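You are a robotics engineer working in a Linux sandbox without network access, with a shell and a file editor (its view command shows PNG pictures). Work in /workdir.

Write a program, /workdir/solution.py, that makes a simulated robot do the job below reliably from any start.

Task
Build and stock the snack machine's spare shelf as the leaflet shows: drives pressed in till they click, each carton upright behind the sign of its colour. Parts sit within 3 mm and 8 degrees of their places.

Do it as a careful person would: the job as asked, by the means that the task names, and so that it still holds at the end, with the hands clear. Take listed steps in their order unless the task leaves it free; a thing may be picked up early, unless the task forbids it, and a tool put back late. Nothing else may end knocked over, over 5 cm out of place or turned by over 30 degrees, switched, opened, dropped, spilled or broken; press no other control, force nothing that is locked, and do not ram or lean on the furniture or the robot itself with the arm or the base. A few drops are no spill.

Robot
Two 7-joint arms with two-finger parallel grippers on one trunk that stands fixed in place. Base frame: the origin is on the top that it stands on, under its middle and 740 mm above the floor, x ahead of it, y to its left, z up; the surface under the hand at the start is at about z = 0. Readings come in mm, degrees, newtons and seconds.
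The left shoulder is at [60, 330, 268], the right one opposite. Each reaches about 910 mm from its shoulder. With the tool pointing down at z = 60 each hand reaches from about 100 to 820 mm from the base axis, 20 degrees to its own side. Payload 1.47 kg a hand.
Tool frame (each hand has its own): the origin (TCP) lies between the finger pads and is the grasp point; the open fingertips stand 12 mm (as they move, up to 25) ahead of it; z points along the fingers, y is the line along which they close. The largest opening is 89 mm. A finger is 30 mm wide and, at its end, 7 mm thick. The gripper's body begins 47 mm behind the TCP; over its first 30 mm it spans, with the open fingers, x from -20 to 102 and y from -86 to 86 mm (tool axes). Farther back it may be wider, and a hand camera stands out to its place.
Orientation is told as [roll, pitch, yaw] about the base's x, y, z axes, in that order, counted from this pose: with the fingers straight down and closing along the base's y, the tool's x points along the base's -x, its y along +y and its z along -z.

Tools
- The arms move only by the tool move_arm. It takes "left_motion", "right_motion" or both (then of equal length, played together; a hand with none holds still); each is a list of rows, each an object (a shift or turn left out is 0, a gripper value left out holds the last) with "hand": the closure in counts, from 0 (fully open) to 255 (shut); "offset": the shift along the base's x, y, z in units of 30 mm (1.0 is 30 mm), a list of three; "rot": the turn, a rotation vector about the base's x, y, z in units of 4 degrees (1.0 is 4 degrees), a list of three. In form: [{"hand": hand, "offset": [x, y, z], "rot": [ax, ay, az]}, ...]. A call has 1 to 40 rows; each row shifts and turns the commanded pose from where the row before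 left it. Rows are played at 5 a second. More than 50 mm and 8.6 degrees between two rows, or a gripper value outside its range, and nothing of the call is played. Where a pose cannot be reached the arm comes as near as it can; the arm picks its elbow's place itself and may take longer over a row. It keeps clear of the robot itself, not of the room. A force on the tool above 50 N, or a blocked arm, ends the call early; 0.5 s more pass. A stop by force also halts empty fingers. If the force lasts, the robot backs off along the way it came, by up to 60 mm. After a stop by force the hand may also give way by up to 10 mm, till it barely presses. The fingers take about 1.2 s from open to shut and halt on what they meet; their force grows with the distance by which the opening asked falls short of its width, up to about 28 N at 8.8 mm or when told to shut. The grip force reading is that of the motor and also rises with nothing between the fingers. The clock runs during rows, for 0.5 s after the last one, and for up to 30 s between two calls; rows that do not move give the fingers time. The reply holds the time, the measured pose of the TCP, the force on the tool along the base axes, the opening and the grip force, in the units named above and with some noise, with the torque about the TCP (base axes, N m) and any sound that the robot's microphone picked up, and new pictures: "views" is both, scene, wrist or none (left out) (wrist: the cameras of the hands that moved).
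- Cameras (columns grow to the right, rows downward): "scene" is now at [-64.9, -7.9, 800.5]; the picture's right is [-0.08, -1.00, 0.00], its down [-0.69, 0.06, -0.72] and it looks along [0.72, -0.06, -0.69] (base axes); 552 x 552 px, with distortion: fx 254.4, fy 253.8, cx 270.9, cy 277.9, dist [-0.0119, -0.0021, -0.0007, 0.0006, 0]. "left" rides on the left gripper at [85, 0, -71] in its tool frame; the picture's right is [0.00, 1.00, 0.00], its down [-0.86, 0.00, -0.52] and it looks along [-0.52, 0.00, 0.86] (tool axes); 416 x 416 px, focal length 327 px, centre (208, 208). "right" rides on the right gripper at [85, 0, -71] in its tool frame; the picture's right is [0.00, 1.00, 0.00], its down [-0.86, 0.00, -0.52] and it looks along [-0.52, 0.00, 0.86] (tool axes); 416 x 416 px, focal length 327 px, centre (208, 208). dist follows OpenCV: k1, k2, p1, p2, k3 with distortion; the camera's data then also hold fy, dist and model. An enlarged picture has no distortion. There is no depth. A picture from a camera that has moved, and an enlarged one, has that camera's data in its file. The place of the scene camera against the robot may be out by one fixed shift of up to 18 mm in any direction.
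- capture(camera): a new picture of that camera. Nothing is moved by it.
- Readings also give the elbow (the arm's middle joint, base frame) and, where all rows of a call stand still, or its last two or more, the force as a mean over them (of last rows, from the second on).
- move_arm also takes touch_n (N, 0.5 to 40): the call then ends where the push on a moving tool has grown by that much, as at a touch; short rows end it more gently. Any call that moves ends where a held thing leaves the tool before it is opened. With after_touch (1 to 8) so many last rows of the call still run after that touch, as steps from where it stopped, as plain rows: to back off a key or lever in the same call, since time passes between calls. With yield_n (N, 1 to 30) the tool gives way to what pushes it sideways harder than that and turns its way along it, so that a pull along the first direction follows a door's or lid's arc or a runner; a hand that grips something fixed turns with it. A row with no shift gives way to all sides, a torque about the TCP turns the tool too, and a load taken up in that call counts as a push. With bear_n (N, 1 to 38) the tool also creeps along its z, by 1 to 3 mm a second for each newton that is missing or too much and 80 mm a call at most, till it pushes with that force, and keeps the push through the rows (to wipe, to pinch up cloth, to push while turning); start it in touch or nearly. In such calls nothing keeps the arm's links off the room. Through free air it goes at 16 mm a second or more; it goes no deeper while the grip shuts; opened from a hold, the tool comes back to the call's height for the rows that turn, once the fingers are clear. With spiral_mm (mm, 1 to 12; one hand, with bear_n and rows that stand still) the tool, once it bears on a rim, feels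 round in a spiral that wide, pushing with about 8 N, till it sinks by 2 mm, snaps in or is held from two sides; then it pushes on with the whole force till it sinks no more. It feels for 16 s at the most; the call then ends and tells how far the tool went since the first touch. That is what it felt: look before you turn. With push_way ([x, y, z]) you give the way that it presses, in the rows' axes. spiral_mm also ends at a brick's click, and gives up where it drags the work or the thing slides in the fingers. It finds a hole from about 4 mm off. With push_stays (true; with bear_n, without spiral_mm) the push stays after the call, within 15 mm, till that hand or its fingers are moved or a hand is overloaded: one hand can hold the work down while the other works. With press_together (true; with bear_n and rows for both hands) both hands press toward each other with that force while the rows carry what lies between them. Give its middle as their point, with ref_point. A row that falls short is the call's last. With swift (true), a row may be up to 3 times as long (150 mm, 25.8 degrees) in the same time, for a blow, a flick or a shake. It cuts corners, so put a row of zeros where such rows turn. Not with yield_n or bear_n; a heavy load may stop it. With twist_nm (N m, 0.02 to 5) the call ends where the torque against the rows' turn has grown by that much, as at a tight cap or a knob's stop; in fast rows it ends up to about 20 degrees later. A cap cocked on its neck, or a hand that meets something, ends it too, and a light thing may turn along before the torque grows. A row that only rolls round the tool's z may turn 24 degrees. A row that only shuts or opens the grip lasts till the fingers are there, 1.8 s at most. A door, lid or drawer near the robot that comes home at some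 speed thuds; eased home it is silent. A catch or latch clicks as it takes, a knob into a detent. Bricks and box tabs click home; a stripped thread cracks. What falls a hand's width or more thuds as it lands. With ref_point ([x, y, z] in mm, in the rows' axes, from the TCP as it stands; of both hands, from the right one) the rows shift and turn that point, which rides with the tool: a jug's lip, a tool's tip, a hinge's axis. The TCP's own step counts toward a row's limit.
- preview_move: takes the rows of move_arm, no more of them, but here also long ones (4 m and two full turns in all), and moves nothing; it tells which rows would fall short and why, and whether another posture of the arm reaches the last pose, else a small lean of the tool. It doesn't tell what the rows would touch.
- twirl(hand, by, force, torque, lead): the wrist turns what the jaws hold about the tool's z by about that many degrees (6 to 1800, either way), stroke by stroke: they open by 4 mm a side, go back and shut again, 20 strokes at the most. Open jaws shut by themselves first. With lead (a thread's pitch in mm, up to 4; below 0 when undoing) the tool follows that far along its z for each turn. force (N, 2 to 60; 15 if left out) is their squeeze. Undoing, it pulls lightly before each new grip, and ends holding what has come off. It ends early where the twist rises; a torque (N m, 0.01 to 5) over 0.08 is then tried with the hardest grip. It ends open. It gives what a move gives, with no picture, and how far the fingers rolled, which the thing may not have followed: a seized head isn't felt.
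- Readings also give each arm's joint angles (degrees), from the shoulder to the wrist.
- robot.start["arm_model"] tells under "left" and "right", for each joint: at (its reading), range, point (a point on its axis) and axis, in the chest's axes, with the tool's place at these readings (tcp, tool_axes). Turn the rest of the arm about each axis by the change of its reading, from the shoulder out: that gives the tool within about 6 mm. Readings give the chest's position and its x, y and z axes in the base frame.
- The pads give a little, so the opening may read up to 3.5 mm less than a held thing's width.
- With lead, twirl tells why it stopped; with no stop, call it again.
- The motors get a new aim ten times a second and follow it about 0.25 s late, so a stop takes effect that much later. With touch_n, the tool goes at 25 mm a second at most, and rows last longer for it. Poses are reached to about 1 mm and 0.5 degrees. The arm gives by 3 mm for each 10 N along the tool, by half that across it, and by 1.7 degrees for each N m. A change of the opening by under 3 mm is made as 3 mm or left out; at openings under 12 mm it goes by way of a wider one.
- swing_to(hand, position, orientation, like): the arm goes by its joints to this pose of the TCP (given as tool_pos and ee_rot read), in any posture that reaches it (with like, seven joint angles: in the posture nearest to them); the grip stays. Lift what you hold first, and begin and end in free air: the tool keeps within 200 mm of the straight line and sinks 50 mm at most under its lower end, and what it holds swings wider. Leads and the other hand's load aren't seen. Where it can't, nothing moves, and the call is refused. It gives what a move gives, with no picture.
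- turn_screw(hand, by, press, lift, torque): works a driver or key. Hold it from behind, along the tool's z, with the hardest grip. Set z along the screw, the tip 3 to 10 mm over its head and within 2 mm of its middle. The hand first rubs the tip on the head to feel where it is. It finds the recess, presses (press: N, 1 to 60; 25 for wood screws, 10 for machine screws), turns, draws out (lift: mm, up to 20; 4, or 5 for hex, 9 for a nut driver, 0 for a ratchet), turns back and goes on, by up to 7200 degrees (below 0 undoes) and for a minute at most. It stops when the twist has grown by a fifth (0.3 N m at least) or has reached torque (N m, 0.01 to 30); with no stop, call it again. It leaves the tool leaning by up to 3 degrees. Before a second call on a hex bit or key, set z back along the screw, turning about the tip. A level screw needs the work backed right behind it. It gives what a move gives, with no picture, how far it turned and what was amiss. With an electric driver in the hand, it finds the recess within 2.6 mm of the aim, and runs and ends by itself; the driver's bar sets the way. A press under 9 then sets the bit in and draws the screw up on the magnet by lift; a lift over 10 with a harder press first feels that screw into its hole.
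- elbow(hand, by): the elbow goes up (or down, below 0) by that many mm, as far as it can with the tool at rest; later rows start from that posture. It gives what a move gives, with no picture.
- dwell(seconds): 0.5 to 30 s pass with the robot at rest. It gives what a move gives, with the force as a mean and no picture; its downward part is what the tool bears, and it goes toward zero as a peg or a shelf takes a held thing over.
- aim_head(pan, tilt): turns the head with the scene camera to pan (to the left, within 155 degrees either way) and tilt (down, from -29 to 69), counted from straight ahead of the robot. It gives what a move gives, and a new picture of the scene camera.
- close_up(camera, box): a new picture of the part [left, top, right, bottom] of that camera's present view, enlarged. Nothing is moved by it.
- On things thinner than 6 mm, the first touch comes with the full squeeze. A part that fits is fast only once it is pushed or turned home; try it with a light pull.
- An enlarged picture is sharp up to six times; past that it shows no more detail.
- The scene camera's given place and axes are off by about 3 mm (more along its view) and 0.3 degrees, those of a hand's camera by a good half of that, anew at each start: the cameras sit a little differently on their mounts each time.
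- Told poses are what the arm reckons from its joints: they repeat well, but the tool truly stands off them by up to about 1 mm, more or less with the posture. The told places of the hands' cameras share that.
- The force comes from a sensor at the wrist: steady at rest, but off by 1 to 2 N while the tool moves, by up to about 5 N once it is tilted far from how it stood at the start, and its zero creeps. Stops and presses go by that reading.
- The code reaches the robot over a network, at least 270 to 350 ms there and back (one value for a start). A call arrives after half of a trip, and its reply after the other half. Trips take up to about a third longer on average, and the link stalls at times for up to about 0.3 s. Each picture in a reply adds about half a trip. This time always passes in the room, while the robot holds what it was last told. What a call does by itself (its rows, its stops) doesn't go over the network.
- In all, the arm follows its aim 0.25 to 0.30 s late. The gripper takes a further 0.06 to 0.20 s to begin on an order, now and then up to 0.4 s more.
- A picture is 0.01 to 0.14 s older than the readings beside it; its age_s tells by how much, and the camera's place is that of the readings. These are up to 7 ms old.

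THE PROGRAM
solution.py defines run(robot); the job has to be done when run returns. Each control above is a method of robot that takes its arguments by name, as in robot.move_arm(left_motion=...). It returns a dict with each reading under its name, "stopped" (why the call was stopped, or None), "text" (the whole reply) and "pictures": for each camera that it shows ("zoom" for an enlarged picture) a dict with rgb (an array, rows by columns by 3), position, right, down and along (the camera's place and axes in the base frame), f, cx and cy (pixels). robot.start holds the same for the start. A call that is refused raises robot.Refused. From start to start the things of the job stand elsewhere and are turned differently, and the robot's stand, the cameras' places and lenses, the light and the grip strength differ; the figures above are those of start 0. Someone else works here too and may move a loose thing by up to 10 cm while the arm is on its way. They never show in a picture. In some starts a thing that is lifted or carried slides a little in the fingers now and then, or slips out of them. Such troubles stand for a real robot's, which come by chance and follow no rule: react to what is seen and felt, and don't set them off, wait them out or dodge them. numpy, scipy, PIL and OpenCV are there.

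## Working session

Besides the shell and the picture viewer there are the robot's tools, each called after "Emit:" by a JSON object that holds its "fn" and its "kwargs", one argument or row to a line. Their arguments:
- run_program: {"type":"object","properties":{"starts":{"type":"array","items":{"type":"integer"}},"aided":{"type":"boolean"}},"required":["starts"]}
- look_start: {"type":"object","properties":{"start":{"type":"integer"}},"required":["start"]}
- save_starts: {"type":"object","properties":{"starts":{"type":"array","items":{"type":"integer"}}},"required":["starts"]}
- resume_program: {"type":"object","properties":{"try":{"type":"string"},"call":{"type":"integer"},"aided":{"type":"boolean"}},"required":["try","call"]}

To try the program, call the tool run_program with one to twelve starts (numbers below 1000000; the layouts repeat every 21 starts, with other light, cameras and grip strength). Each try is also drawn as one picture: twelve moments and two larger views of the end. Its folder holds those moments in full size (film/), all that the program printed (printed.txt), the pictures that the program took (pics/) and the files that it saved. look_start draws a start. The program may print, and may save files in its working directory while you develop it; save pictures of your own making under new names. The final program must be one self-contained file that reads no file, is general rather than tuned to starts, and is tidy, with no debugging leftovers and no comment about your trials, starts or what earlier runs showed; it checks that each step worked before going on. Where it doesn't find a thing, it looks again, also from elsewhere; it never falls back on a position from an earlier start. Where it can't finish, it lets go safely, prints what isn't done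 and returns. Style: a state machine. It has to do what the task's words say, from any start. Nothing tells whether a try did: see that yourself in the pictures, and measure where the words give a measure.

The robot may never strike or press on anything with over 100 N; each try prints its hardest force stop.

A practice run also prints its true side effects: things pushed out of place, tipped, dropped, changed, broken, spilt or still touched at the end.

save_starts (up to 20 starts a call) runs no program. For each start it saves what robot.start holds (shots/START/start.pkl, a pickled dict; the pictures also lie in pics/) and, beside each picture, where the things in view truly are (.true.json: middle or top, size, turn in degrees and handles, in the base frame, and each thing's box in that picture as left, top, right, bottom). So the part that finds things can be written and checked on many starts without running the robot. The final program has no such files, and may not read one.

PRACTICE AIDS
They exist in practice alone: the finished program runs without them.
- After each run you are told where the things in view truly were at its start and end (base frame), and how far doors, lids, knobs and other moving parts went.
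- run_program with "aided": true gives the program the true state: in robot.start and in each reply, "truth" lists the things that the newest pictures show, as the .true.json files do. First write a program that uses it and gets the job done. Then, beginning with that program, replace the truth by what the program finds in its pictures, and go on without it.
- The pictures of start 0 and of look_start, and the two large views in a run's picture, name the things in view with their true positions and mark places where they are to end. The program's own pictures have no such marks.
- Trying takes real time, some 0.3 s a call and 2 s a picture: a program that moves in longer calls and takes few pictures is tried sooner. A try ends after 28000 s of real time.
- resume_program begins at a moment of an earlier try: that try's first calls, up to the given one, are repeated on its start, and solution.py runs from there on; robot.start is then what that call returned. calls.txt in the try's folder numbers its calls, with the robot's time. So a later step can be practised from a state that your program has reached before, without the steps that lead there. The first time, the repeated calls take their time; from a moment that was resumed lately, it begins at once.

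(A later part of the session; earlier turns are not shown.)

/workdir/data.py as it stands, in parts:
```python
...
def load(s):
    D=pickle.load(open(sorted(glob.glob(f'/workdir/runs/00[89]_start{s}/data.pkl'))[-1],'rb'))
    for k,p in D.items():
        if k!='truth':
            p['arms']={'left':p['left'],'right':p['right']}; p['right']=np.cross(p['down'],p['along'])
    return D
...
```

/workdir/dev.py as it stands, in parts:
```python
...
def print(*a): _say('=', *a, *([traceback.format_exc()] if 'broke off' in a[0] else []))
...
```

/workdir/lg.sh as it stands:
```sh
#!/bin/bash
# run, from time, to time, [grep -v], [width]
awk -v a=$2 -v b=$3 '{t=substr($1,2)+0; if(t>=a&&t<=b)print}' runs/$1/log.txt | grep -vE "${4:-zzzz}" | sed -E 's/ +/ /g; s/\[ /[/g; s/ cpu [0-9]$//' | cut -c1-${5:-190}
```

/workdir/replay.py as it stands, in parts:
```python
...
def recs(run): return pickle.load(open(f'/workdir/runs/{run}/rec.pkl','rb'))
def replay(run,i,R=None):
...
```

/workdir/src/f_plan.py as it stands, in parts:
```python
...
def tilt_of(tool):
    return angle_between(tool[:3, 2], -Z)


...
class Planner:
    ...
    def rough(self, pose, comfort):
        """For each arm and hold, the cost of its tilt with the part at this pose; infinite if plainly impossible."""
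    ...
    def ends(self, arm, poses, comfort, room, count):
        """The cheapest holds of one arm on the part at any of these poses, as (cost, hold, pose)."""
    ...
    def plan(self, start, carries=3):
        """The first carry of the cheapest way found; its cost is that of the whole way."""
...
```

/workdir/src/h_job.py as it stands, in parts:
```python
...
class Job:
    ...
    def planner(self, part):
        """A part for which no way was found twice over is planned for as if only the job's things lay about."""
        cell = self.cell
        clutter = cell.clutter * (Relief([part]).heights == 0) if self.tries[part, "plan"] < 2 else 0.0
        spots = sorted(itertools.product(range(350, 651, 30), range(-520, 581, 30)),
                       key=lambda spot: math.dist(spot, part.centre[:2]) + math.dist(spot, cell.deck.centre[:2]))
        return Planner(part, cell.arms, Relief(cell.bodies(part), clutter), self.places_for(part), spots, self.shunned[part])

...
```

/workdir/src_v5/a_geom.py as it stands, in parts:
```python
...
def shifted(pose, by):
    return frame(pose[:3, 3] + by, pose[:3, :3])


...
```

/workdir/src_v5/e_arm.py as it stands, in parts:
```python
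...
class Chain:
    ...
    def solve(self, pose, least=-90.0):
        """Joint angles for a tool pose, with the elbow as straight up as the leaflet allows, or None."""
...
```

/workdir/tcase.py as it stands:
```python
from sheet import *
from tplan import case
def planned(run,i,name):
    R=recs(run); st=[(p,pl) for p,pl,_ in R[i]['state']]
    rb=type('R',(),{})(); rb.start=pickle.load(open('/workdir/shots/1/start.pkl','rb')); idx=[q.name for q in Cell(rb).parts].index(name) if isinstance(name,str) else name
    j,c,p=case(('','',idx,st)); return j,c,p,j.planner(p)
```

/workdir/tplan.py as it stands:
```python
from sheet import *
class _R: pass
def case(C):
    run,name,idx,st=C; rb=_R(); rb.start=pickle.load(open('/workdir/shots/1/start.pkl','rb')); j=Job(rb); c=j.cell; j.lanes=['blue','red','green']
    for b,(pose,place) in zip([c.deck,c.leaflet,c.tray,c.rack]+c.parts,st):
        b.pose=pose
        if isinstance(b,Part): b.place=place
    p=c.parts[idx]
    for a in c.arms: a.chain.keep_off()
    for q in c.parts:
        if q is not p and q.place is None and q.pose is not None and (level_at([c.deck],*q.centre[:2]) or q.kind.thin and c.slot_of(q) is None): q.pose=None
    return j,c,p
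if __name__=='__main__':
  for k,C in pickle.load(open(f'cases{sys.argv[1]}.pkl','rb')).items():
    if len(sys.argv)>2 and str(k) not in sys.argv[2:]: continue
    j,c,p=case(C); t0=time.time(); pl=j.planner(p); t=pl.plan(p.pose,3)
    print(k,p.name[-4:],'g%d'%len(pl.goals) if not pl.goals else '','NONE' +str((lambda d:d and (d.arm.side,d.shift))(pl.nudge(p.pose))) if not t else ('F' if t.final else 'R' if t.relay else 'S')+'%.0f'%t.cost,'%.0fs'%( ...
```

```bash
cd /workdir && python ev.py 028 900; grep -h "broke off" runs/028_*/log.txt | cut -c1-150; ./lg.sh 028_start106 180 300 'sight_load|follow_deck|calibrate|trays|File|~~|\^\^|^ *(self|return|r =|arm|reply|raise|orient)' 260 | head -60
```

```text
start100 | drive inj S .| drive inj S .| drive inj S | drive miss ok .| pusher inj S | pusher/relay ok | pusher inj S ..| divider inj alignlost814 S .| divider inj alignlost961 S | divider noconf1015 ..| guard inj S | guard/relay ok .| luesign inj alignlost1384 S | luesign miss ok
start101 ..| drive/stage | drive SLIP279 TRAYMOVED296 S ..| pusher inj S .| pusher inj S ...| divider inj S NUDGE802 S | divider/relay ok .| guard inj S | guard/relay ok | luesign miss*2 ok | redsign inj S ....| ecarton ok sits?1476
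start102 | drive inj alignlost143 S presshome ...| pusher inj S ............| ncarton ok sits?1013 sits?1030 sits?1040 sits?1053
start103 | drive inj S ..| drive/stage inj S ..| pusher inj S | pusher/relay ok | pusher inj S .....| guard inj TRAYMOVED952 S .| redsign inj S | redsign miss ok ..| dcarton inj S | dcarton/stage ..| ncarton inj S | ncarton ok sits?1563
start105 .| drive ok presshome | drive/stage | drive/stage .| pusher inj S | pusher/relay ok ..| divider inj TRAYMOVED668 S | divider/relay ok ...| guard inj TRAYMOVED975 S .| redsign inj S | redsign/relay nograsp1113 S | redsign/relay ok | eensign inj NEAR1283 S ..| dcarton inj S | dcarton/relay ok | ncarton inj S sits?1615 sits?1626 S noplan S noplan S noplan | ncarton/stage | ncarton/stage .| ecarton ok sits?1918 S*2 noplan S
start106 ..| drive/stage | drive NEAR252 NEAR260 NEAR264 NEAR266 BROKE266 BROKE270 BROKE272
start115 ..| drive inj alignlost234 S presshome | pusher inj S | pusher/relay ok | pusher/relay ok | pusher inj S | pusher SLIP559 S .| divider inj S ....| guard SLIP900 S | guard/relay ok .| luesign SLIP1130 S | luesign SLIP1201 S | luesign/relay ok | eensign inj S | eensign/relay nograsp1440 S | eensign/relay noconf1488 | eensign/relay SLIP1507 short1511 nograsp1511 S
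start116 ..| drive/stage | drive/stage nograsp299 S | drive/stage ..| pusher inj S | pusher/relay ok | pusher inj S | pusher/relay ok | divider inj S | divider/relay SLIP806 short810 nograsp810 S | divider/relay ok ..| divider inj alignlost1095 S ..| redsign inj S | redsign/relay ok | eensign miss ok .| dcarton inj S | dcarton/stage ..| ecarton inj S | ecarton/stage sits?1839 .
[266 #117] = CARRY_OVER broke off: Refused('it found no way there; nothing moved') Traceback (most recent call last):
[270 #119] = LET_GO broke off: Refused('it found no way there; nothing moved') Traceback (most recent call last):
[272 #121] = FINISH broke off: Refused('it found no way there; nothing moved') Traceback (most recent call last):
[181 #74] CARRY_OVER > ALIGN width 30.0 F [0.5 0.5 -1.2] grip 27.6
[188 #80] ALIGN > INSERT
[193 #82] touch left at [576.2 82.4 46.8] short [0.9 -0.5 15. ] F [0.5 1. 0.8] T [-0.13, 0.16, 0.0]
[193 #82] INSERT > PRESS off seat [0.9 -0.5 1. ] F [0.5 1. 0.8]
[196 #83] ! move_arm stopped in row 10 (left hand): the force on the tool changed by as much as was asked; the commanded pose now lies on the | snap
[196 #83] touch left at [576.1 82.7 45.4] short [-0.1 0.3 34.6] F [1. 1. 0.5] T [-0.12, 0.11, 0.01]
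[196 #83] PRESS > RELEASE off seat [0.8 -0.2 -0.4] F [1. 1. 0.5]
[200 #85] RELEASE > CHECK
[201 #87] sits_right r23 drive True 0.92 off [-0.1 0.3 -0. 1.4 -0.2 0.6] | err [0.2 0.3 -0.9] tilt 0 yaw -172.0
[201 #87] = drive is in its place
[201 #87] CHECK > CHOOSE
[201 #87] CHOOSE > APPROACH drive [606.5 435.8 23. ] left to stage [560. 230. 8.] cost 7.5 w44 open 60/56 tilt 40/50 tcp [0. 18.7 32.7]
[215 #91] confirm r24 drive True 0.99 [606. 436.8 23. ] moved [-0.5 1. -0.4 -0. -0. 0.2] | none near
[215 #91] APPROACH > GRASP
[226 #95] GRASP > CARRY_OVER width 44.1 F [0.6 0.5 -1.3] grip 27.4
[231 #96] CARRY_OVER > ALIGN width 44.1 F [0.7 0.6 -1.1] grip 27.4
[237 #102] ALIGN > INSERT
[243 #104] touch left at [545.3 220.5 41.6] short [1.2 -0.2 12.7] F [0.8 0.1 0.1] T [-0.06, 0.12, -0.08]
[243 #104] INSERT > RELEASE off seat [1.2 -0.2 -1.3] F [0.8 0.1 0.1]
[247 #106] RELEASE > CHECK
[248 #108] confirm r27 drive True 1.0 [560.6 229.5 27.5] moved [0.6 -0.5 -0.1 -0. 0. 0.1] | none near
[248 #108] CHECK > CHOOSE
[248 #108] CHOOSE > APPROACH drive [560.6 229.5 27.5] left to place [408.6 57. 6.6] cost 0.9 w30 open 46/42 tilt 0/0 tcp [0. 0. 37.4]
[252 #109] NEAR left [-0.2 51.6] [6.8 43.7 8.9 68.5 173.3 -68.4 -44. ]
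[254 #111] confirm r28 drive True 0.95 [560. 229.8 27.5] moved [-0.6 0.4 -0.2 0. 0. -0.2] | none near
[254 #111] APPROACH > GRASP
[260 #113] NEAR left [-10.5 39.3] [-3.5 52.4 28.4 75.1 153.6 -58.9 -30.9]
[264 #115] NEAR left [-10.9 39.2] [-3.9 51.3 29.1 74.7 153.9 -60.6 -31.2]
[264 #115] GRASP > CARRY_OVER width 30.0 F [0.8 0.4 -1.3] grip 27.4
[266 #117] NEAR left [-12.2 39.6] [-5.2 45.9 33. 68.3 155.6 -72.5 -33.1]
[266 #117] = CARRY_OVER broke off: Refused('it found no way there; nothing moved') Traceback (most recent call last):
[266 #117] CARRY_OVER > LET_GO width 30.0 F [0.9 0.5 -1. ] grip 27.8
[270 #119] = LET_GO broke off: Refused('it found no way there; nothing moved') Traceback (most recent call last):
[270 #119] LET_GO > FINISH
[270 #119] = not done: drive is not in its place; pusher is not in its place; pusher is not in its place; pusher is not in its place; divider is not in its place; divider is not in its place; divider is not in its place; divider is not in its place; guard is n
[272 #121] = FINISH broke off: Refused('it found no way there; nothing moved') Traceback (most recent call last):
[272 #121] FINISH > DONE
```

```bash
cd /workdir && cat src/e_arm.py
```

```text
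# ---------------------------------------------------------------- the arms

class Chain:
    """Kinematics of one arm, from the model that the robot tells."""

    def __init__(self, model, chest, leaflet):
        self.leaflet = leaflet
        self.at, self.range = np.array(model["at"]), np.array(model["range"])
        self.points = apply(chest, model["point"])
        self.axes = np.array([unit(chest[:3, :3] @ axis) for axis in np.array(model["axis"])])
        self.tool = chest @ frame(model["tcp"], Rotation.from_matrix(np.array(model["tool_axes"]).T).as_matrix())
        self.shoulder, self.sense = self.points[0], np.sign(self.axes[0, 2])
        self.span = np.linalg.norm(np.diff(self.points[[1, 3, 5]], axis=0), axis=1).sum()
        wrist = apply(inverse(self.tool), self.points[5])
        self.wrist_back, self.wrist_aside = -wrist[2], np.linalg.norm(wrist[:2])
        self.least = 25.0  # under this angle of the first joint, the shoulder's housing may meet the leaflet

    def keep_off(self):
        """Set the bound for the first joint from where the leaflet stands."""
        housing = np.linspace(0, 90, 7)[:, None] * self.sense * Y
        self.least = next((angle + 1.0 for angle in range(60, -90, -1)
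                           if gap_to_sheet(self.leaflet, self.shoulder + housing @ turn(Z, self.sense * angle).T) < 57), -90.0)

    def slack(self, poses):
        """About how much farther the arm could stretch than these tool poses ask."""
        out = poses[..., :3, 3] - self.wrist_back * poses[..., :3, 2] - self.shoulder
        along = np.sum(out * poses[..., :3, 2], -1)
        return self.span - np.hypot(along, np.sqrt(np.maximum(np.sum(out * out, -1) - along ** 2, 0)) - self.wrist_aside)

    def forward(self, angles):
        axes, place = np.eye(3), np.zeros(3)
        points, lines = np.empty((7, 3)), np.empty((7, 3))
        for joint in range(7):
            points[joint], lines[joint] = axes @ self.points[joint] + place, axes @ self.axes[joint]
            axes = axes @ turn(self.axes[joint], angles[joint] - self.at[joint])
            place = points[joint] - axes @ self.points[joint]
        return frame(place, axes) @ self.tool, points, lines

    def bearing(self, pose):
        """Direction from the shoulder to the wrist, in degrees."""
        wrist = apply(pose, (0, 0, -230)) - self.shoulder
        return math.degrees(math.atan2(wrist[1], wrist[0]))

    def correction(self, angles, pose, joints):
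        """The least turn of these joints toward a tool pose, and how far off the tool is."""
        tool, points, lines = self.forward(angles)
        error = np.concatenate([pose[:3, 3] - tool[:3, 3], 200 * cv2.Rodrigues(pose[:3, :3] @ tool[:3, :3].T)[0][:, 0]])
        slopes = np.hstack([np.cross(lines, tool[:3, 3] - points), 200 * lines]).T * joints
        step = np.degrees(slopes.T @ np.linalg.solve(slopes @ slopes.T + 60 * np.eye(6), error))
        return step * min(1.0, 25 / max(np.abs(step).max(), 1e-9)), np.linalg.norm(error)

    def converge(self, angles, pose, fixed):
        """The joint angles near these for a tool pose, with one joint fixed, or None."""
        for _ in range(25):
            step, error = self.correction(angles, pose, np.arange(7) != fixed)
            if error < 0.5:
                return angles
            angles = angles + step
            angles[3] = max(angles[3], 26)
        return None

    def solve(self, pose, least=-90.0):
        """Joint angles for a tool pose, with the elbow as straight up as the leaflet allows, or None."""
        if self.slack(pose) < 0:
            return None
        angles = np.array([self.sense * self.bearing(pose), 20, 0, 95, 0, 75, 0.0])
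        angles[6] = -self.sense * wrap(heading(pose) - heading(self.forward(angles)[0]))
        angles, found, widest = self.converge(angles, pose, 2), None, -1.0
        for first in max(least, self.least + 8) + np.arange(0, 57, 8):
            if angles is not None and angles[0] < first:
                angles = self.converge(angles + (first - angles[0]) * np.array([1, 0, -1, 0, 0, 0, 0]), pose, 0)
            if angles is None or not self.allows(angles):
                break
            gap = gap_to_sheet(self.leaflet, self.flank(angles))
            if gap >= widest:
                found, widest = np.append(angles[:6], wrap(angles[6])), gap
            if gap < widest or gap > 67:
                break
        return found

    def allows(self, angles):
        inside = (angles > self.range[:, 0] + 4) & (angles < self.range[:, 1] - 4)
        return inside[:6].all() and abs(wrap(angles[6])) < 168 and angles[3] > 36

    def track(self, angles, poses):
        """The joint angles that the robot will pick along these poses: it turns its joints as little as it can."""
        for pose in poses:
            for _ in range(3):
                angles = angles + self.correction(angles, pose, 1)[0]
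            yield angles

    def links(self, angles):
        """Points along the upper arm, the forearm and the wrist."""
        tool, points, _ = self.forward(angles)
        joints = [points[1], points[3], points[4], apply(tool, (0, 0, -230))]
        return np.vstack([np.linspace(a, b, 9)[1:] for a, b in zip(joints, joints[1:])])

    def flank(self, angles):
        """Points along the inner side of the upper arm, which slants up from the shoulder's housing."""
        _, points, lines = self.forward(angles)
        return np.linspace(points[1] + 90 * self.sense * lines[1], points[1] + 0.65 * (points[2] - points[1]), 12)


def lean_of(pose):
    """The rotation that takes a tool pointing straight down to this one's direction."""
    return aligning(-Z, pose[:3, 2])


def heading(pose):
    """The tool's yaw once its lean is taken out."""
    return yaw_of(lean_of(pose).T @ pose[:3, :3] @ DOWN)


def straight(start, end, step=45.0, spin=None, about=None):
    """Poses on the straight way from start to end, or on the arc about a point.

    `spin` is the turn about the vertical, if not the short one.
    """
    spin = wrap(heading(end) - heading(start)) if spin is None else spin
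    leans = rotvec(lean_of(start)), rotvec(lean_of(end))

    def place(share):
        line = start[:3, 3] * (1 - share) + end[:3, 3] * share
        if about is None:
            return line
        radius = math.dist(start[:2, 3], about[:2]) * (1 - share) + math.dist(end[:2, 3], about[:2]) * share
        return (*about[:2] + radius * unit(line[:2] - about[:2]), line[2])

    def poses(count):
        return [frame(place(s), cv2.Rodrigues(leans[0] * (1 - s) + leans[1] * s)[0] @ tool_axes(heading(start) + spin * s))
                for s in np.linspace(0, 1, count + 1)]

    trial = poses(8)
    turning = 8 * max(angle_of(a[:3, :3].T @ b[:3, :3]) for a, b in zip(trial, trial[1:]))
    return poses(max(1, math.ceil(max(np.linalg.norm(end[:3, 3] - start[:3, 3]) / step, turning / 8.3))))[1:]


def looking_at(point, distance, yaw, pitch):
    """The tool pose whose camera has the point in its middle."""
    axes = tool_axes(yaw, pitch)
    return frame(np.asarray(point, float) - axes @ (CAMERA_PLACE + CAMERA_ALONG * distance), axes)


def counts_for(width):
    return 255 if width <= 0 else int(round(np.clip((WIDEST - width) / 0.35, 0, 255)))


class Arm:
    """One arm with its gripper and camera."""

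    def __init__(self, cell, side):
        self.cell, self.side = cell, side
        start = cell.robot.start
        chest = frame(start["chest position"], np.array(start["chest axes"]).T)
        self.chain = Chain(start["arm_model"][side], chest, cell.leaflet)
        self.sign = 1 if side == "left" else -1
        self.aim = self.pose  # the commanded pose, which the arm settles around
        self.rest = frame((420, self.sign * 430, 370), tool_axes(self.sign * 150))
        self.camera, self.bracket = Camera(), inverse(self.pose) @ told_pose(start["pictures"][side])
        self.wide = View(start["pictures"][side], self.camera, self.pose @ self.bracket)
        self.held, self.grip = None, None  # the part in the fingers and its pose in the tool's frame

    def read(self, name):
        return np.array(self.cell.readings[f"{self.side}_{name}"], float)

    @property
    def pose(self):
        roll, pitch, yaw = self.read("ee_rot")
        return frame(self.read("tool_pos"), tool_axes(yaw, pitch, roll))

    @property
    def width(self):
        return float(self.read("gripper_width"))

    @property
    def fingers(self):
        return Body(finger_shape(int(np.clip(round(self.width), 0, 89))), self.pose)

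    @property
    def limbs(self):
        """Generous bodies round the upper arm, the forearm and the wrist."""
        joints = self.chain.forward(self.read("joint angles"))[1][[1, 3, 4]]
        ends = [*joints, apply(self.pose, -230 * Z)]
        return [Body(limb_shape(round(np.linalg.norm(b - a), -1)), frame(a, aligning(Z, unit(b - a))))
                for a, b in zip(ends, ends[1:])]

    @property
    def bulk(self):
        """Points of the hand and of what it holds, in the tool's frame."""
        load = [apply(self.grip, self.held.shape.skin)] if self.held else []
        return np.vstack([self.fingers.shape.vertices, HAND.skin[::8]] + load)

    def is_at(self, pose, within=2.5):
        return np.linalg.norm(self.pose[:3, 3] - pose[:3, 3]) < within and angle_of(inverse(self.pose) @ pose) < within

    def room(self, angles):
        """How far the middles of the links are from the leaflet and from the height of the things on the table."""
        links = self.chain.links(angles)
        return min(links[:16, 2].min() - 90, gap_to_sheet(self.cell.leaflet, links))

    def is_clear(self, angles, spare=0):
        return self.room(angles) > 60 + spare and gap_to_sheet(self.cell.leaflet, self.chain.flank(angles)) > 58 + spare

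    def strain(self, pose):
        """What it costs the arm to hold this pose; infinite if it is out of reach or leaves the links too little room."""
        angles = self.chain.solve(pose)
        if angles is None or not self.is_clear(angles, 4):
            return math.inf
        return max(0, 55 - angles[3]) / 15 + max(0, 20 - abs(angles[5])) / 8 + (max(0, 95 - self.room(angles)) / 20) ** 2

    def safe_rows(self, poses):
        """How many of these poses the arm can follow before it comes too near anything or its elbow swings out."""
        safe = (angles[0] > self.chain.least + 2 and angles[2] < 40 and self.is_clear(angles)
                for angles in self.chain.track(self.read("joint angles"), poses))
        return sum(itertools.takewhile(bool, safe))

    def skeleton(self, pose):
        """Points along the middle of the arm and the hand, for a pose within reach."""
        angles = self.chain.solve(pose)
        hand = apply(pose, [(0, 0, 0), (0, 0, -75), (0, 0, -150), CAMERA_PLACE])
        return hand if angles is None else np.vstack([self.chain.links(angles), hand])

    def spin_to(self, pose):
        """The turn about the vertical to this pose that keeps the last joint within its range."""
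        short = wrap(heading(pose) - heading(self.aim))
        angles = self.chain.solve(pose)
        last = angles[6] if angles is not None else self.sign * (heading(pose) - self.chain.bearing(pose)) % 360 - 180
        wanted = self.sign * (last - self.read("joint angles")[6]) + self.chain.bearing(pose) - self.chain.bearing(self.aim)
        return short + 360 * round((wanted - short) / 360)

    def rows(self, poses):
        return [{"offset": ((b[:3, 3] - a[:3, 3]) / 30).tolist(),
                 "rot": (np.degrees(rotvec(b[:3, :3] @ a[:3, :3].T)) / 4).tolist()}
                for a, b in zip([self.aim] + poses, poses)]

    def arrived(self, aim, trust=0.2):
        """Keep the estimate of the commanded pose in step with the measured one."""
        pose = self.pose
        off = np.concatenate([pose[:3, 3] - aim[:3, 3], rotvec(pose[:3, :3] @ aim[:3, :3].T)])
        self.aim = frame(aim[:3, 3] + trust * off[:3], cv2.Rodrigues(trust * off[3:])[0] @ aim[:3, :3])

    def follow(self, poses, opening=None, **options):
        """Move through the poses, one row each. Ends at a stop or where the arm falls short; gives the last reply."""
        poses = straight(self.aim, poses[0], 49) + poses[1:]
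        for first in range(0, len(poses), 40):
            part = poses[first:first + 40]
            rows = self.rows(part)
            if opening is not None:
                rows[0]["hand"] = counts_for(opening)
            reply = self.cell.call("move_arm", **{f"{self.side}_motion": rows}, **options)
            if reply["stopped"] or not self.is_at(part[-1], 5):
                self.aim = self.pose
                break
            self.arrived(part[-1])
        return reply

    def posture(self, pose, goal):
        """Joint angles for a pose from which the arm can go on to the goal."""
        there = self.chain.solve(goal)
        angles = None if there is None or there[0] < self.chain.least + 9 or there[2] > -1 else self.chain.solve(pose, there[0])
        return self.chain.solve(pose) if angles is None else angles

    def swing(self, pose, goal):
        """Go by the joints to this pose over a goal, with the elbow up, so high that the hand doesn't dip on the way."""
        angles, now = self.posture(pose, goal), self.read("joint angles")
        if angles is None:
            return
        lowest = min(apply(self.chain.forward(now + share * (angles - now))[0], self.bulk)[:, 2].min()
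                     for share in np.linspace(0, 1, 9))
        rise = Z * max(0.0, CRUISE - 8 - lowest)
        if rise.any():
            self.move(shifted(self.aim, rise))
        orientation = Rotation.from_matrix(pose[:3, :3] @ DOWN).as_euler("xyz", degrees=True)
        self.cell.call("swing_to", hand=self.side, position=(pose[:3, 3] + rise).tolist(),
                       orientation=orientation.tolist(), like=angles.tolist())
        self.arrived(shifted(pose, rise))

    def square_up(self, goal):
        """Left to itself the elbow wanders aside: bring it back up while the hand is empty and aloft."""
        angles, now = self.posture(self.aim, goal), self.read("joint angles")
        aloft = apply(self.aim, self.bulk)[:, 2].min() > CRUISE - 8
        if aloft and not self.held and angles is not None and abs(angles[2] - now[2]) > 25 and abs(angles[6] - now[6]) < 90:
            self.swing(self.aim, goal)

    def move(self, pose, step=45.0, **options):
        return self.follow(straight(self.aim, pose, step), **options)

    def set_opening(self, width):
        return self.cell.call("move_arm", **{f"{self.side}_motion": [{"hand": counts_for(width)}]})

    def look(self):
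        picture = self.follow([self.aim], views="wrist")["pictures"][self.side]
        return View(picture, self.camera, self.pose @ self.bracket, [self.fingers], self.cell.trays)
```

```bash
cd /workdir && sed -n '90,124p' runs/028_start106/calls.txt | cut -c1-60 | tr '\n' ';'; echo; python - <<'EOF'
import pickle
s=pickle.load(open('shots/1/start.pkl','rb'))
print(s['arm_model']['left']['range'], s['arm_model']['right']['range'])
EOF
grep -c "" /dev/null; cat > t39.py <<'EOF'
from tcase import *
run='028_start106'; R=recs(run)
j,c,p,P=planned(run,24,R[24]['part'])
T=P.plan(p.pose); a=T.arm
print(a.chain.least)
for pose in (p.pose,T.target):
    tool=pose@T.hold.tool
    for up in (0,120): print(tool[:3,3],tilt_of(tool),a.chain.solve(shifted(tool,up*Z)))
for i in (24,25,26,27,28):
    print(i,R[i]['name'],R[i]['tool'] is not None and R[i]['tool'][:3,3], [x[1][:3,3] for x in R[i]['views'][0][-1]])
EOF
python t39.py
```

```text
90 215.0 s move_arm;91 215.5 s close_up;92 216.9 s move_arm;93 222.2 s move_arm;94 224.5 s move_arm;95 226.0 s move_arm;96 231.3 s move_arm;97 232.4 s move_arm;98 232.9 s close_up;99 234.5 s move_arm;100 236.2 s move_arm;101 237.3 s move_arm;102 237.9 s close_up;103 239.4 s move_arm;104 243.0 s move_arm;105 244.5 s move_arm;106 246.6 s move_arm;107 247.7 s move_arm;108 248.2 s close_up;109 252.4 s move_arm;110 253.5 s move_arm;111 254.0 s close_up;112 255.4 s move_arm;113 260.5 s move_arm;114 262.2 s move_arm;115 263.7 s move_arm;116 265.0 s move_arm;117 266.5 s move_arm;118 268.4 s move_arm;119 269.6 s move_arm;120 271.1 s move_arm;121 272.3 s move_arm;
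[[-175.0, 175.0], [-116.0, 118.0], [-175.0, 175.0], [-3.0, 181.0], [-175.0, 175.0], [-95.0, 178.0], [-175.0, 175.0]] [[-175.0, 175.0], [-116.0, 118.0], [-175.0, 175.0], [-3.0, 181.0], [-175.0, 175.0], [-95.0, 178.0], [-175.0, 175.0]]
0
7.0
[594.2 440.4  41.7] 39.99991051245815 [ 23.   29.9 -40.  126.4 105.5  37.   57.1]
[594.2 440.4  41.7] 39.99991051245815 [ 15.    7.7 -30.3 130.   73.3  26.2  82.4]
[543.8 220.6  40.7] 50.00000000000001 [  23.8   20.1    0.   134.7 -102.4   39.3  147.1]
[543.8 220.6  40.7] 50.00000000000001 [ 23.5   0.8   0.  138.6 -83.2  38.3 122.4]
24 confirm False [array([594.1, 440.6, 148.1])]
25 sight_load [544.6 221.7  87. ] [array([544.6, 221.7,  87. ])]
26 sight_load [543.8 221.3  67.5] [array([543.8, 221.3,  67.5])]
27 confirm False [array([544.9, 220.6, 145.8])]
28 confirm False [array([559.9, 229.5, 142. ])]
```

View /workdir/runs/028_start106/film.png

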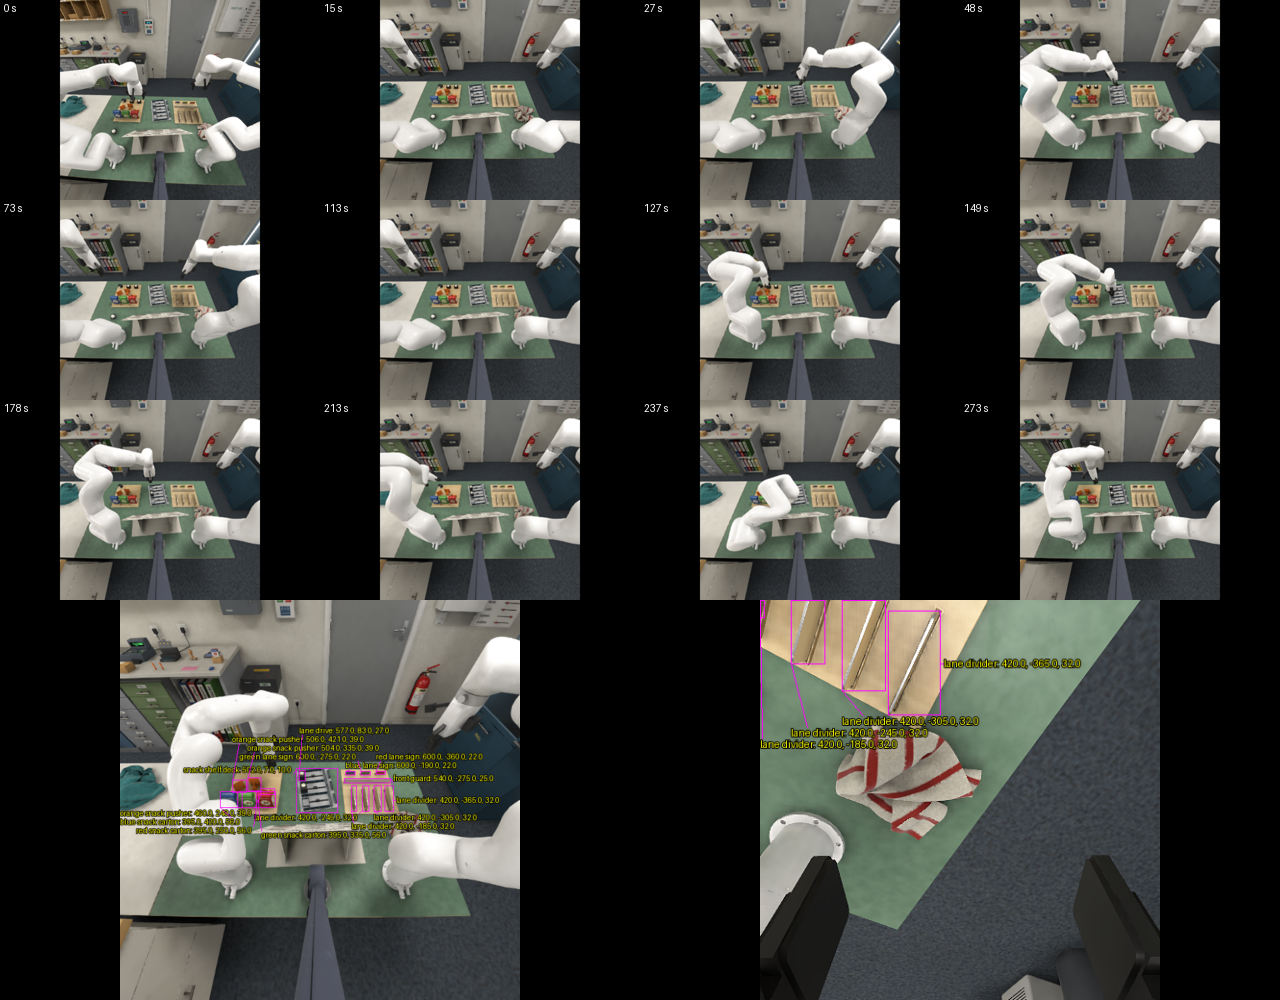

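```bash
cd /workdir && for s in 100 115; do grep -c "REVIEW >" runs/028_start$s/log.txt; grep "REVIEW > FINISH" runs/028_start$s/log.txt; done; ./lg.sh 028_start105 880 1060 'follow_deck|calibrate|trays|> ALIGN|> INSERT|> RELEASE|> CHECK|> GRASP|sign True|carton True' 200 | head -30; echo ...; ./lg.sh 028_start105 1540 2400 'sight_load|follow_deck|calibrate|trays|> ALIGN|> INSERT|> RELEASE|> CHECK|> GRASP|(pusher|divider|sign) True|touch|CARRY_OVER' 200 | head -100
```

```text
11
[1508 #675] REVIEW > FINISH  cpu 3
11
[1548 #680] REVIEW > FINISH  cpu 3
[888 #384] confirm r100 divider True 0.95 [419.6 -404.8 32. ] moved [-0.3 -1.6 0. 0.5 -0. -0. ] | err [-0.4 0.2 -0. ] tilt 0 yaw 90.0
[899 #388] GRASP > CARRY_OVER width 2.9 F [-0.5 0. -0.4] grip 24.9
[910 #393] sight_load r102 1.00 n3 grip [0.8 -0. 1.1 0. -0.1 -0.1] deck [458.7 -68.2] -102.97 | err [0.6 -0.1 -0.4] tilt 0 yaw -103.0
[918 #398] sight_load r104 0.98 n3 grip [0.9 0. 0.9 0.1 -0.1 -0.1] deck [458.6 -68.2] -102.98 | err [-0.1 0.1 -1.4] tilt 0 yaw -103.0
[926 #400] touch right at [482.7 -29.6 51.4] short [0.9 0.3 13.7] F [-0.6 -0.2 0.3] T [0.02, -0.07, -0.01]
[930 #405] sits_right r106 divider True 0.97 off [-0.4 -0.2 -0.6 -0.2 0. -0.1] | err [1. -0.2 -0.3] tilt 0 yaw -103.0
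[930 #405] = divider is in its place
[930 #405] CHECK > CHOOSE
[930 #405] CHOOSE > APPROACH guard [539.8 -374.9 25. ] right to place [397.2 -53.9 6.7] cost 1.7 w4 open 32/13 tilt 0/0 tcp [0. 0. 43.7]
[942 #409] confirm r107 guard True 0.99 [539.6 -375. 25. ] moved [-0.2 -0.1 -0. 0. -0.1 -0. ] | err [0. 0.4 -0. ] tilt 0 yaw 90.0
[952 #413] GRASP > CARRY_OVER width 3.9 F [-0.4 0.1 -0.5] grip 25.3
[958 #416] INJECTED drop guard row 0 of 12 [539.3 -375.5 136.8]
[958 #416] CARRY_OVER > LOST width 0.0 F [-0.3 0.1 0.3] grip 22.3
[958 #416] = guard slipped out of the fingers
[959 #417] LOST > CHOOSE
[959 #417] CHOOSE > SEARCH
[975 #425] confirm r110 guard True 0.97 [540.3 -374.6 25. ] moved [0.1 0.3 -0. -0. 0.1 -0.3] | err [-0.6 -0.3 -0. ] tilt 0 yaw 90.0
[975 #425] refresh r108 found guard [540.3 -374.6 25. ] | missing 
[980 #430] SEARCH > CHOOSE
[980 #430] CHOOSE > APPROACH guard [540.3 -374.6 25. ] right to place [397.2 -53.9 6.7] cost 1.7 w4 open 32/13 tilt 0/0 tcp [0. 0. 43.7]
[985 #433] confirm r111 guard True 1.0 [539.8 -374.8 25. ] moved [-0.5 -0.2 -0. 0. -0.3 0. ] | err [-0.8 0.2 -0. ] tilt 0 yaw 90.0
[996 #437] GRASP > CARRY_OVER width 3.9 F [-0.5 0.2 -0.2] grip 26.2
[1007 #443] sight_load r113 1.00 n3 grip [0.2 -0.1 0.2 -0.4 -0.1 -0. ] deck [459. -68.1] -102.98 | err [-0. -0.3 -1.2] tilt 0 yaw 77.0
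[1015 #448] sight_load r115 1.01 n3 grip [0. -0.1 0.3 -0.4 0. -0.1] deck [458.9 -67.9] -102.98 | err [0.1 0.3 -1. ] tilt 1 yaw 77.0
[1021 #450] touch right at [398.1 -53.8 49.9] short [0.6 0. 13.3] F [-0.3 0.1 0.6] T [0.1, -0.1, -0.03]
[1026 #455] sits_right r117 guard True 1.0 off [0.4 0.3 -0.2 -0.3 -0.1 0.2] | err [0. 0.4 -0.3] tilt 0 yaw 77.0
[1026 #455] = guard is in its place
[1026 #455] CHECK > CHOOSE
[1026 #455] CHOOSE > APPROACH red sign [600.3 -459.5 22. ] right to place [373.1 -48.2 6.7] cost 3.9 w3 open 31/13 tilt 0/0 tcp [0. 0. 37.6]
[1056 #464] GRASP > CARRY_OVER width 2.9 F [-0.4 -0.1 0. ] grip 25.6
...
[1544 #681] sits_right r159 red carton True 0.99 off [0.6 0.8 -0.4 0.3 -0.4 0.2] | err [-0.2 -0.4 -0.8] tilt 0 yaw -103.0
[1544 #681] = red carton is in its place
[1544 #681] CHECK > CHOOSE
[1544 #681] CHOOSE > APPROACH green carton [395.2 235.2 55.5] left to place [401.2 -142.2 6.7] cost 0.3 w30 open 46/42 tilt 0/0 tcp [0. 0. 91.4]
[1554 #685] confirm r160 green carton True 0.92 [395.2 234.9 55.5] moved [0. -0.3 -0.3 -0. -0. 0.3] | err [-0.1 -0.2 -0.5] tilt 0 yaw 90.0
[1566 #690] ! move_arm None | thud
[1570 #692] INJECTED drop green carton row 13 of 25 [399. 18.6 170.6]
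[1570 #692] = green carton slipped out of the fingers
[1572 #693] LOST > CHOOSE
[1572 #693] CHOOSE > SEARCH
[1591 #702] refresh r161 found green carton [317.2 42.1 32.9] [-1.0, -0.0, 0.0] | missing 
[1599 #706] SEARCH > REVIEW
[1615 #713] sits_right r170 guard False 0.59 off [0.4 -4.4 -0.2 1. 0.1 -0. ] | err [-0.1 2.6 -0.3] tilt 9 yaw 77.0
[1626 #717] sits_right r171 guard False 0.28 off [0.4 -1.2 0.1 1. -2.2 -0.3] | err [-0.4 2. -0.3] tilt 9 yaw 77.0
[1626 #717] sits_right r175 red carton True 0.81 off [0.4 0.5 -0.5 -0.1 0.4 -0.1] | err [0.2 0.2 -0.8] tilt 0 yaw -103.0
[1626 #717] REVIEW > CHOOSE
[1626 #717] CHOOSE > SEARCH
[1652 #728] confirm r177 green carton True 0.98 [317.3 41.8 32.9] moved [0. -0.2 -0.3 -0. -0. -0.6] | err [0.1 0.3 0.7] tilt 90 yaw 83.0
[1652 #728] refresh r176 found guard [399.9 -54.2 25.3] [-0.0, -0.16, 0.99] | missing 
[1661 #731] SEARCH > CHOOSE
[1661 #731] CHOOSE > CHOOSE
[1661 #731] CHOOSE > SEARCH
[1680 #739] confirm r179 green carton True 1.0 [317.4 42.3 32.9] moved [0.1 0.5 -0.2 -0. 0. -0.1] | err [0.1 -0.2 0.7] tilt 90 yaw 83.0
[1680 #739] refresh r178 found guard [399.7 -54. 23.3] [-0.0, -0.17, 0.99] | missing 
[1690 #742] SEARCH > CHOOSE
[1690 #742] CHOOSE > CHOOSE
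[1690 #742] CHOOSE > SEARCH
[1709 #751] confirm r181 green carton True 0.99 [317.3 42.4 32.9] moved [-0.1 0.1 -0.2 0. -0. -0. ] | err [0.1 -0.3 0.8] tilt 90 yaw 83.0
[1709 #751] refresh r180 found guard [399.9 -54. 23.5] [0.0, -0.16, 0.99] | missing 
[1718 #754] SEARCH > CHOOSE
[1718 #754] CHOOSE > CHOOSE
[1718 #754] CHOOSE > APPROACH green carton [317.3 42.4 32.9] left to stage [433.8 211.1 40.9] cost 8.9 w30 open 46/42 tilt 0/0 tcp [-29.3 0. 47.5]
[1738 #760] confirm r182 green carton True 0.92 [318.1 41.7 32.9] moved [0.9 -0.6 -0. 0. -0. 0.9] | err [0.1 0.3 -0.2] tilt 90 yaw 83.0
[1770 #777] confirm r185 green carton True 0.99 [409.4 171.3 40.9] moved [-0.6 1.3 -0.2 -0. -0. -0. ] | err [0.1 0.2 -0.5] tilt 90 yaw -8.0
[1770 #777] CHECK > CHOOSE
[1770 #777] CHOOSE > APPROACH green carton [409.4 171.3 40.9] left to stage [410. 170. 8.] cost 6.1 w30 open 46/42 tilt 50/40 tcp [-34.5 0. 88.7]
[1781 #780] confirm r186 green carton True 1.0 [409.1 171.1 40.9] moved [-0.3 -0.2 -0.3 -0. 0. 0.1] | err [0.1 0. -0.2] tilt 90 yaw -8.0
[1815 #797] confirm r189 green carton True 1.0 [408.5 168.5 55.5] moved [-1.4 -1.5 -0.2 0. -0. 0.5] | err [0.5 0.5 -0.5] tilt 0 yaw -180.0
[1815 #797] CHECK > CHOOSE
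[1815 #797] CHOOSE > APPROACH green carton [408.5 168.5 55.5] left to place [401. -143. 6.7] cost 0.3 w30 open 46/42 tilt 0/0 tcp [0. 0. 91.4]
[1820 #800] confirm r190 green carton True 0.99 [408.8 168.5 55.5] moved [0.2 -0.1 -0.3 0. 0. -0.1] | err [0.2 0.5 -0.5] tilt 0 yaw -180.0
[1854 #817] sits_right r196 green carton True 0.92 off [0.2 -1. -0.2 -0. 0.1 0.1] | err [0.3 0.2 -0.8] tilt 0 yaw -103.0
[1854 #817] = green carton is in its place
[1854 #817] CHECK > CHOOSE
[1854 #817] CHOOSE > APPROACH blue carton [395.1 319.2 55.5] left to place [439.5 23.5 6.7] cost 0.3 w30 open 46/42 tilt 0/0 tcp [0. 0. 91.4]
[1863 #820] confirm r197 blue carton True 1.0 [395.1 319.6 55.5] moved [0. 0.4 -0.4 -0. -0. -1. ] | err [-0.4 -0.1 -0.5] tilt 0 yaw 90.0
[1900 #837] sits_right r203 blue carton True 0.82 off [0.4 -1.3 -0.4 0.3 0.3 0.2] | err [0.4 1.3 -0.8] tilt 0 yaw -103.0
[1900 #837] = blue carton is in its place
[1900 #837] CHECK > CHOOSE
[1900 #837] CHOOSE > REVIEW
[1918 #843] sits_right r214 blue sign False 0.52 off [-0.2 -0.4 0. -0. 0. 0.2] | err [-0.4 -1.7 -0.3] tilt 8 yaw -103.0
[1929 #847] sits_right r216 red carton True 0.83 off [0. 0.2 -0.5 -0.6 0.5 -0.1] | err [0.1 -0.1 -0.8] tilt 0 yaw -103.0
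[1929 #847] sits_right r217 green carton True 0.96 off [-0.1 -0.6 -0.6 0.1 -0.3 0. ] | err [-0.2 -0.1 -0.8] tilt 0 yaw -103.0
[1929 #847] sits_right r218 blue carton True 0.93 off [0.2 -1.2 -0.5 0.6 0.1 0.2] | err [-0.2 1.2 -0.8] tilt 0 yaw -103.0
[1929 #847] REVIEW > CHOOSE
[1929 #847] CHOOSE > SEARCH
[1952 #856] refresh r219 found | missing guard
[1972 #862] refresh r220 found | missing guard
[1994 #869] refresh r221 found | missing guard
[2005 #873] refresh r222 found | missing guard
[2015 #877] refresh r223 found | missing guard
[2028 #882] refresh r224 found | missing guard
[2044 #888] refresh r225 found | missing guard
[2062 #894] refresh r226 found | missing guard
[2088 #902] refresh r227 found | missing guard
[2110 #908] refresh r228 found | missing guard
[2110 #908] SEARCH > CHOOSE cpu 41
[2110 #908] CHOOSE > SEARCH
[2133 #917] confirm r230 guard False 0.0 [540.2 -374.9 25. ] moved [-2.9 0. -0.4 -0. -13.9 -0. ] | none near
[2133 #917] refresh r229 found | missing guard
[2154 #923] confirm r232 guard True 0.91 [533.9 -374.9 23.5] moved [-5.1 -0. -4. -0. -24.7 0.3] | none near
[2154 #923] refresh r231 found guard [533.9 -374.9 23.5] [-0.0, -0.42, 0.91] | missing 
[2158 #926] SEARCH > CHOOSE
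[2158 #926] CHOOSE > CHOOSE
[2158 #926] CHOOSE > SEARCH
[2179 #935] confirm r234 guard False 0.03 [540.2 -374.9 25. ] moved [-2.9 0.1 -0.3 -0. -13.6 -0.1] | none near
[2179 #935] refresh r233 found | missing guard
[2200 #941] confirm r236 guard False 0.1 [540.2 -374.9 25. ] moved [-1.7 -0. -0.1 0. -10.3 -0.1] | none near
[2200 #941] refresh r235 found | missing guard
[2219 #948] confirm r238 guard False 0.0 [540.2 -374.9 25. ] moved [-2.9 0. -0.4 -0. -13.9 -0. ] | none near
[2219 #948] refresh r237 found | missing guard
[2229 #952] confirm r240 guard False 0.0 [540.2 -374.9 25. ] moved [-2.9 0. -0.4 -0. -13.9 -0. ] | none near
[2229 #952] refresh r239 found | missing guard
[2240 #956] confirm r242 guard False 0.0 [540.2 -374.9 25. ] moved [-2.9 0. -0.4 -0. -13.9 -0. ] | none near
[2240 #956] refresh r241 found | missing guard
[2256 #962] confirm r244 guard False 0.0 [540.2 -374.9 25. ] moved [-2.9 0. -0.4 -0. -13.9 -0. ] | none near
[2256 #962] refresh r243 found | missing guard
[2272 #968] confirm r246 guard False 0.0 [540.2 -374.9 25. ] moved [-2.9 0. -0.4 -0. -13.9 -0. ] | none near
[2272 #968] refresh r245 found | missing guard
[2290 #974] confirm r248 guard False 0.0 [540.2 -374.9 25. ] moved [-2.9 0. -0.4 -0. -13.9 -0. ] | none near
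[2290 #974] refresh r247 found | missing guard
[2318 #982] confirm r250 guard False 0.0 [540.2 -374.9 25. ] moved [-2.8 0. -0.3 -0. -13.7 0. ] | none near
[2318 #982] refresh r249 found | missing guard
[2341 #990] confirm r252 guard False 0.01 [540.2 -374.9 25. ] moved [-3. 0.1 -0.4 -0. -14.2 0. ] | none near
[2341 #990] refresh r251 found | missing guard
[2341 #990] SEARCH > CHOOSE cpu 38
[2341 #990] CHOOSE > REVIEW
[2357 #996] sits_right r264 red carton True 0.83 off [0.1 0.2 -0.6 -0.6 0.4 -0.1] | err [0.1 -0. -0.8] tilt 0 yaw -103.0
[2357 #996] sits_right r265 green carton True 0.99 off [-0.2 -0.7 -0.6 -0. -0.3 -0. ] | err [-0.2 -0.1 -0.8] tilt 0 yaw -103.0
[2357 #996] sits_right r266 blue carton True 0.91 off [0.2 -1.1 -0.6 0.7 -0. 0.2] | err [-0.2 1.1 -0.8] tilt 0 yaw -103.0
```

```bash
cd /workdir && sed -n 84,192p src/c_things.py; cat > t40.py <<'EOF'
from tcase import *
run='028_start105'; R=recs(run)
st=[(p,pl) for p,pl,_ in R[182]['state']]
c0,_,vs,r=replay(run,182,R); idx=[q.name for q in c0.parts].index('guard')
j,c,p=case(('','',idx,st)); P=j.planner(p)
print(len(P.goals),len(P.holds),np.isfinite(P.rough(p.pose,35)).sum(1),[np.isfinite(P.rough(g,15)).sum(1) for g in P.goals])
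for a in c.arms:
    print([(round(e[0],1),e[1].tool[:3,3]) for e in P.ends(a,[p.pose],35,P.taking,3)],[(round(e[0],1),e[1].tool[:3,3]) for e in P.ends(a,P.goals,15,P.leaving,3)] if P.goals else None)
EOF
python t40.py
```

```text
DECK = deck_shape()
LEAFLET = leaflet_shape()
RACK_TRAY = rack_tray_shape()
PLAIN_TRAY = Shape([("wood", box((-150, 150), (-135, 135), (0, TRAY_TOP)))])

UPRIGHT, ON_FRONT, ON_BACK = np.eye(3), turn(X, 90), turn(X, -90)
ON_SIDES, UPSIDE_DOWN = [turn(Y, 90), turn(Y, -90)], turn(X, 180)


class Kind:
    """A sort of part. Its frame has the origin in the middle of its underside and -y to the front.

    Each of its `faces` is a pair of flats to pinch: (axis across them, ranges of the box between them, dislike).
    `rests` are the ways it can lie, and `rim` is how far it has to sink to reach its place. `marks` are the
    ranges of x and z in which its front and back are printed white; they tell its top from its bottom.
    """

    def __init__(self, name, shapes, faces, rests, rim, marks=(), reversible=True):
        self.name, self.shapes, self.faces, self.rests, self.rim, self.marks = name, shapes, faces, rests, rim, marks
        self.flips = [np.eye(4), flat(0, 0, 0, 180)] if reversible else [np.eye(4)]
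        self.shape, self.thin = next(iter(shapes.values())), name in RACKS
        self.handed = self.thin or name == "pusher"  # whether it has room for two hands at once


def flats(shape, *dislikes):
    """The pairs of faces of a shape's first piece, across x, y and z."""
    ranges = np.column_stack([shape.piece_low[0], shape.piece_high[0]])
    return [(axis, ranges, dislike) for axis, dislike in enumerate(dislikes) if dislike is not None]


DRIVE, PUSHER, DIVIDER, GUARD = drive_shape(), pusher_shape(), divider_shape(), slab("white", 250, 3.8, 34)
SIGNS = {colour: slab(colour, 50, 3, 28) for colour in LANE_COLOURS}
CARTONS = {colour: slab(colour, 65.8, 29.6, 95) for colour in LANE_COLOURS}
KINDS = {kind.name: kind for kind in (
    Kind("drive", {"black": DRIVE}, flats(DRIVE, 0.2, 0) + [(2, np.array([(-9, 9), (-9, 9), (0, 39)]), 1)],
         [UPRIGHT, ON_FRONT, ON_SIDES[0], UPSIDE_DOWN], rim=8),
    Kind("pusher", {"orange": PUSHER}, flats(PUSHER, 1.5, 0) + [(0, np.array([(-11.6, 11.6), (-15, 20), (0, 17.3)]), 0.5)],
         [UPRIGHT, ON_FRONT, turn(X, -129), turn(X, -24.5) @ ON_SIDES[0], turn(X, -24.5) @ ON_SIDES[1]],
         rim=13, reversible=False),
    Kind("divider", {"steel": DIVIDER}, flats(DIVIDER, None, 0), [UPRIGHT, ON_FRONT], rim=11),
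    Kind("guard", {"white": GUARD}, flats(GUARD, None, 0), [UPRIGHT, ON_FRONT], rim=9),
    Kind("sign", SIGNS, flats(SIGNS["red"], None, 0), [UPRIGHT, ON_FRONT], rim=10, marks=[((-21, 21), (16, 21))]),
    Kind("carton", CARTONS, flats(CARTONS["red"], 1, 0), [UPRIGHT, ON_FRONT, ON_SIDES[0]], rim=62,
         marks=[((-9, 9), (20, 28)), ((-24, 24), (75, 82))]))}


class Part(Body):
    """A part of the kit. Its pose is None while it is not known where it is."""

    def __init__(self, kind, colour, pose=None):
        super().__init__(kind.shapes[colour], pose, f"{colour} {kind.name}" if len(kind.shapes) > 1 else kind.name)
        self.kind, self.colour = kind, colour
        self.place = None  # its place in the deck's frame, once it is fitted
        self.last_seen = None
        self.latched = False  # whether a drive was heard to click

    def lose(self):
        self.last_seen, self.pose, self.place = self.centre * (1, 1, 0) + 25 * Z, None, None


# ---------------------------------------------------------------- the gripper

WIDEST = 88.8
CAMERA_PLACE, CAMERA_ALONG = np.array([85.0, 0, -71]), np.array([-0.5168, 0, 0.8561])
FINGERTIPS = Shape([("finger", points * (1, side, 1)) for side in (-1, 1) for points in (
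    box((-13.75, 14), (44.35, 47), (-20, 10.75)), box((-14, 15), (46.4, 52.4), (-20, 11.45)))])  # fully open
HAND = Shape([("finger", points) for points in (  # palm, plug, camera, bracket and wrist, with a little to spare
    np.vstack([box((-25, 33), (-52, 52), (-45, -46)), box((-41, 41), (-48, 48), (-150, -130))]),
    box((-63, -30), (-20, 20), (-128, -76)),
    box((71, 115), (-17, 17), (-105, -61)),
    np.vstack([box((35, 40), (-10, 10), (-134, -113)), box((80, 85), (-10, 10), (-104, -84))]),
    box((-50, 50), (-50, 50), (-250, -150), bevel=12))])


def tip_length(width):
    """How far the fingertips stand ahead of the TCP at this opening."""
    return math.sqrt(54 ** 2 - (width / 2 - 9.4) ** 2) - 28.8


@functools.cache
def finger_shape(width):
    """The fingers with their links at this opening, in the tool's frame."""
    half, tip = width / 2, tip_length(width)
    knuckle = [np.interp(width, (0, 30, 59, 89), values) for values in ((49, 63, 74, 83), (-38, -44, -52, -66))]
    joint = box((-14, 14), (half + 2, half + 18), (tip - 53, tip - 39))
    pieces = [box((-15, 15), (half, half + 8), (tip - 39, tip)),
              box((-11, 11), (half + 8, half + 13), (tip - 39, tip - 11)),
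              np.vstack([joint, box((-14, 14), (9, 22), (-60, -48))]),
              np.vstack([joint, box((-8, 8), (knuckle[0] - 10, knuckle[0] + 1), (knuckle[1] - 14, knuckle[1] + 2))])]
    return Shape([("finger", points * (1, side, 1)) for side in (-1, 1) for points in pieces])


@functools.cache
def limb_shape(length):
    return Shape([("unknown", box((-58, 58), (-58, 58), (-58, length + 58), bevel=30))])


@functools.cache
def gripper_points(width, opening):
    """Points of the whole gripper as its fingers move between these two openings."""
    return np.vstack([finger_shape(width).skin, finger_shape(opening).skin, HAND.skin])


@functools.cache
def gripper_corners(width):
    """A few of the gripper's outermost points: enough to rule out most poses that it can't take."""
    return np.vstack([np.vstack([corners[:8] for corners in finger_shape(width).corners[::4]]),
                      np.vstack([corners[8:] for corners in finger_shape(width).corners[3::4]]),
                      HAND.corners[0], HAND.corners[2]])Traceback (most recent call last):
  File "/workdir/t40.py", line 5, in <module>
    j,c,p=case(('','',idx,st)); P=j.planner(p)
                                  ~~~~~~~~~^^^
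  File "<string>", line 2306, in planner
  File "<string>", line 1417, in __init__
  File "<string>", line 43, in apply
TypeError: 'NoneType' object is not subscriptable
```

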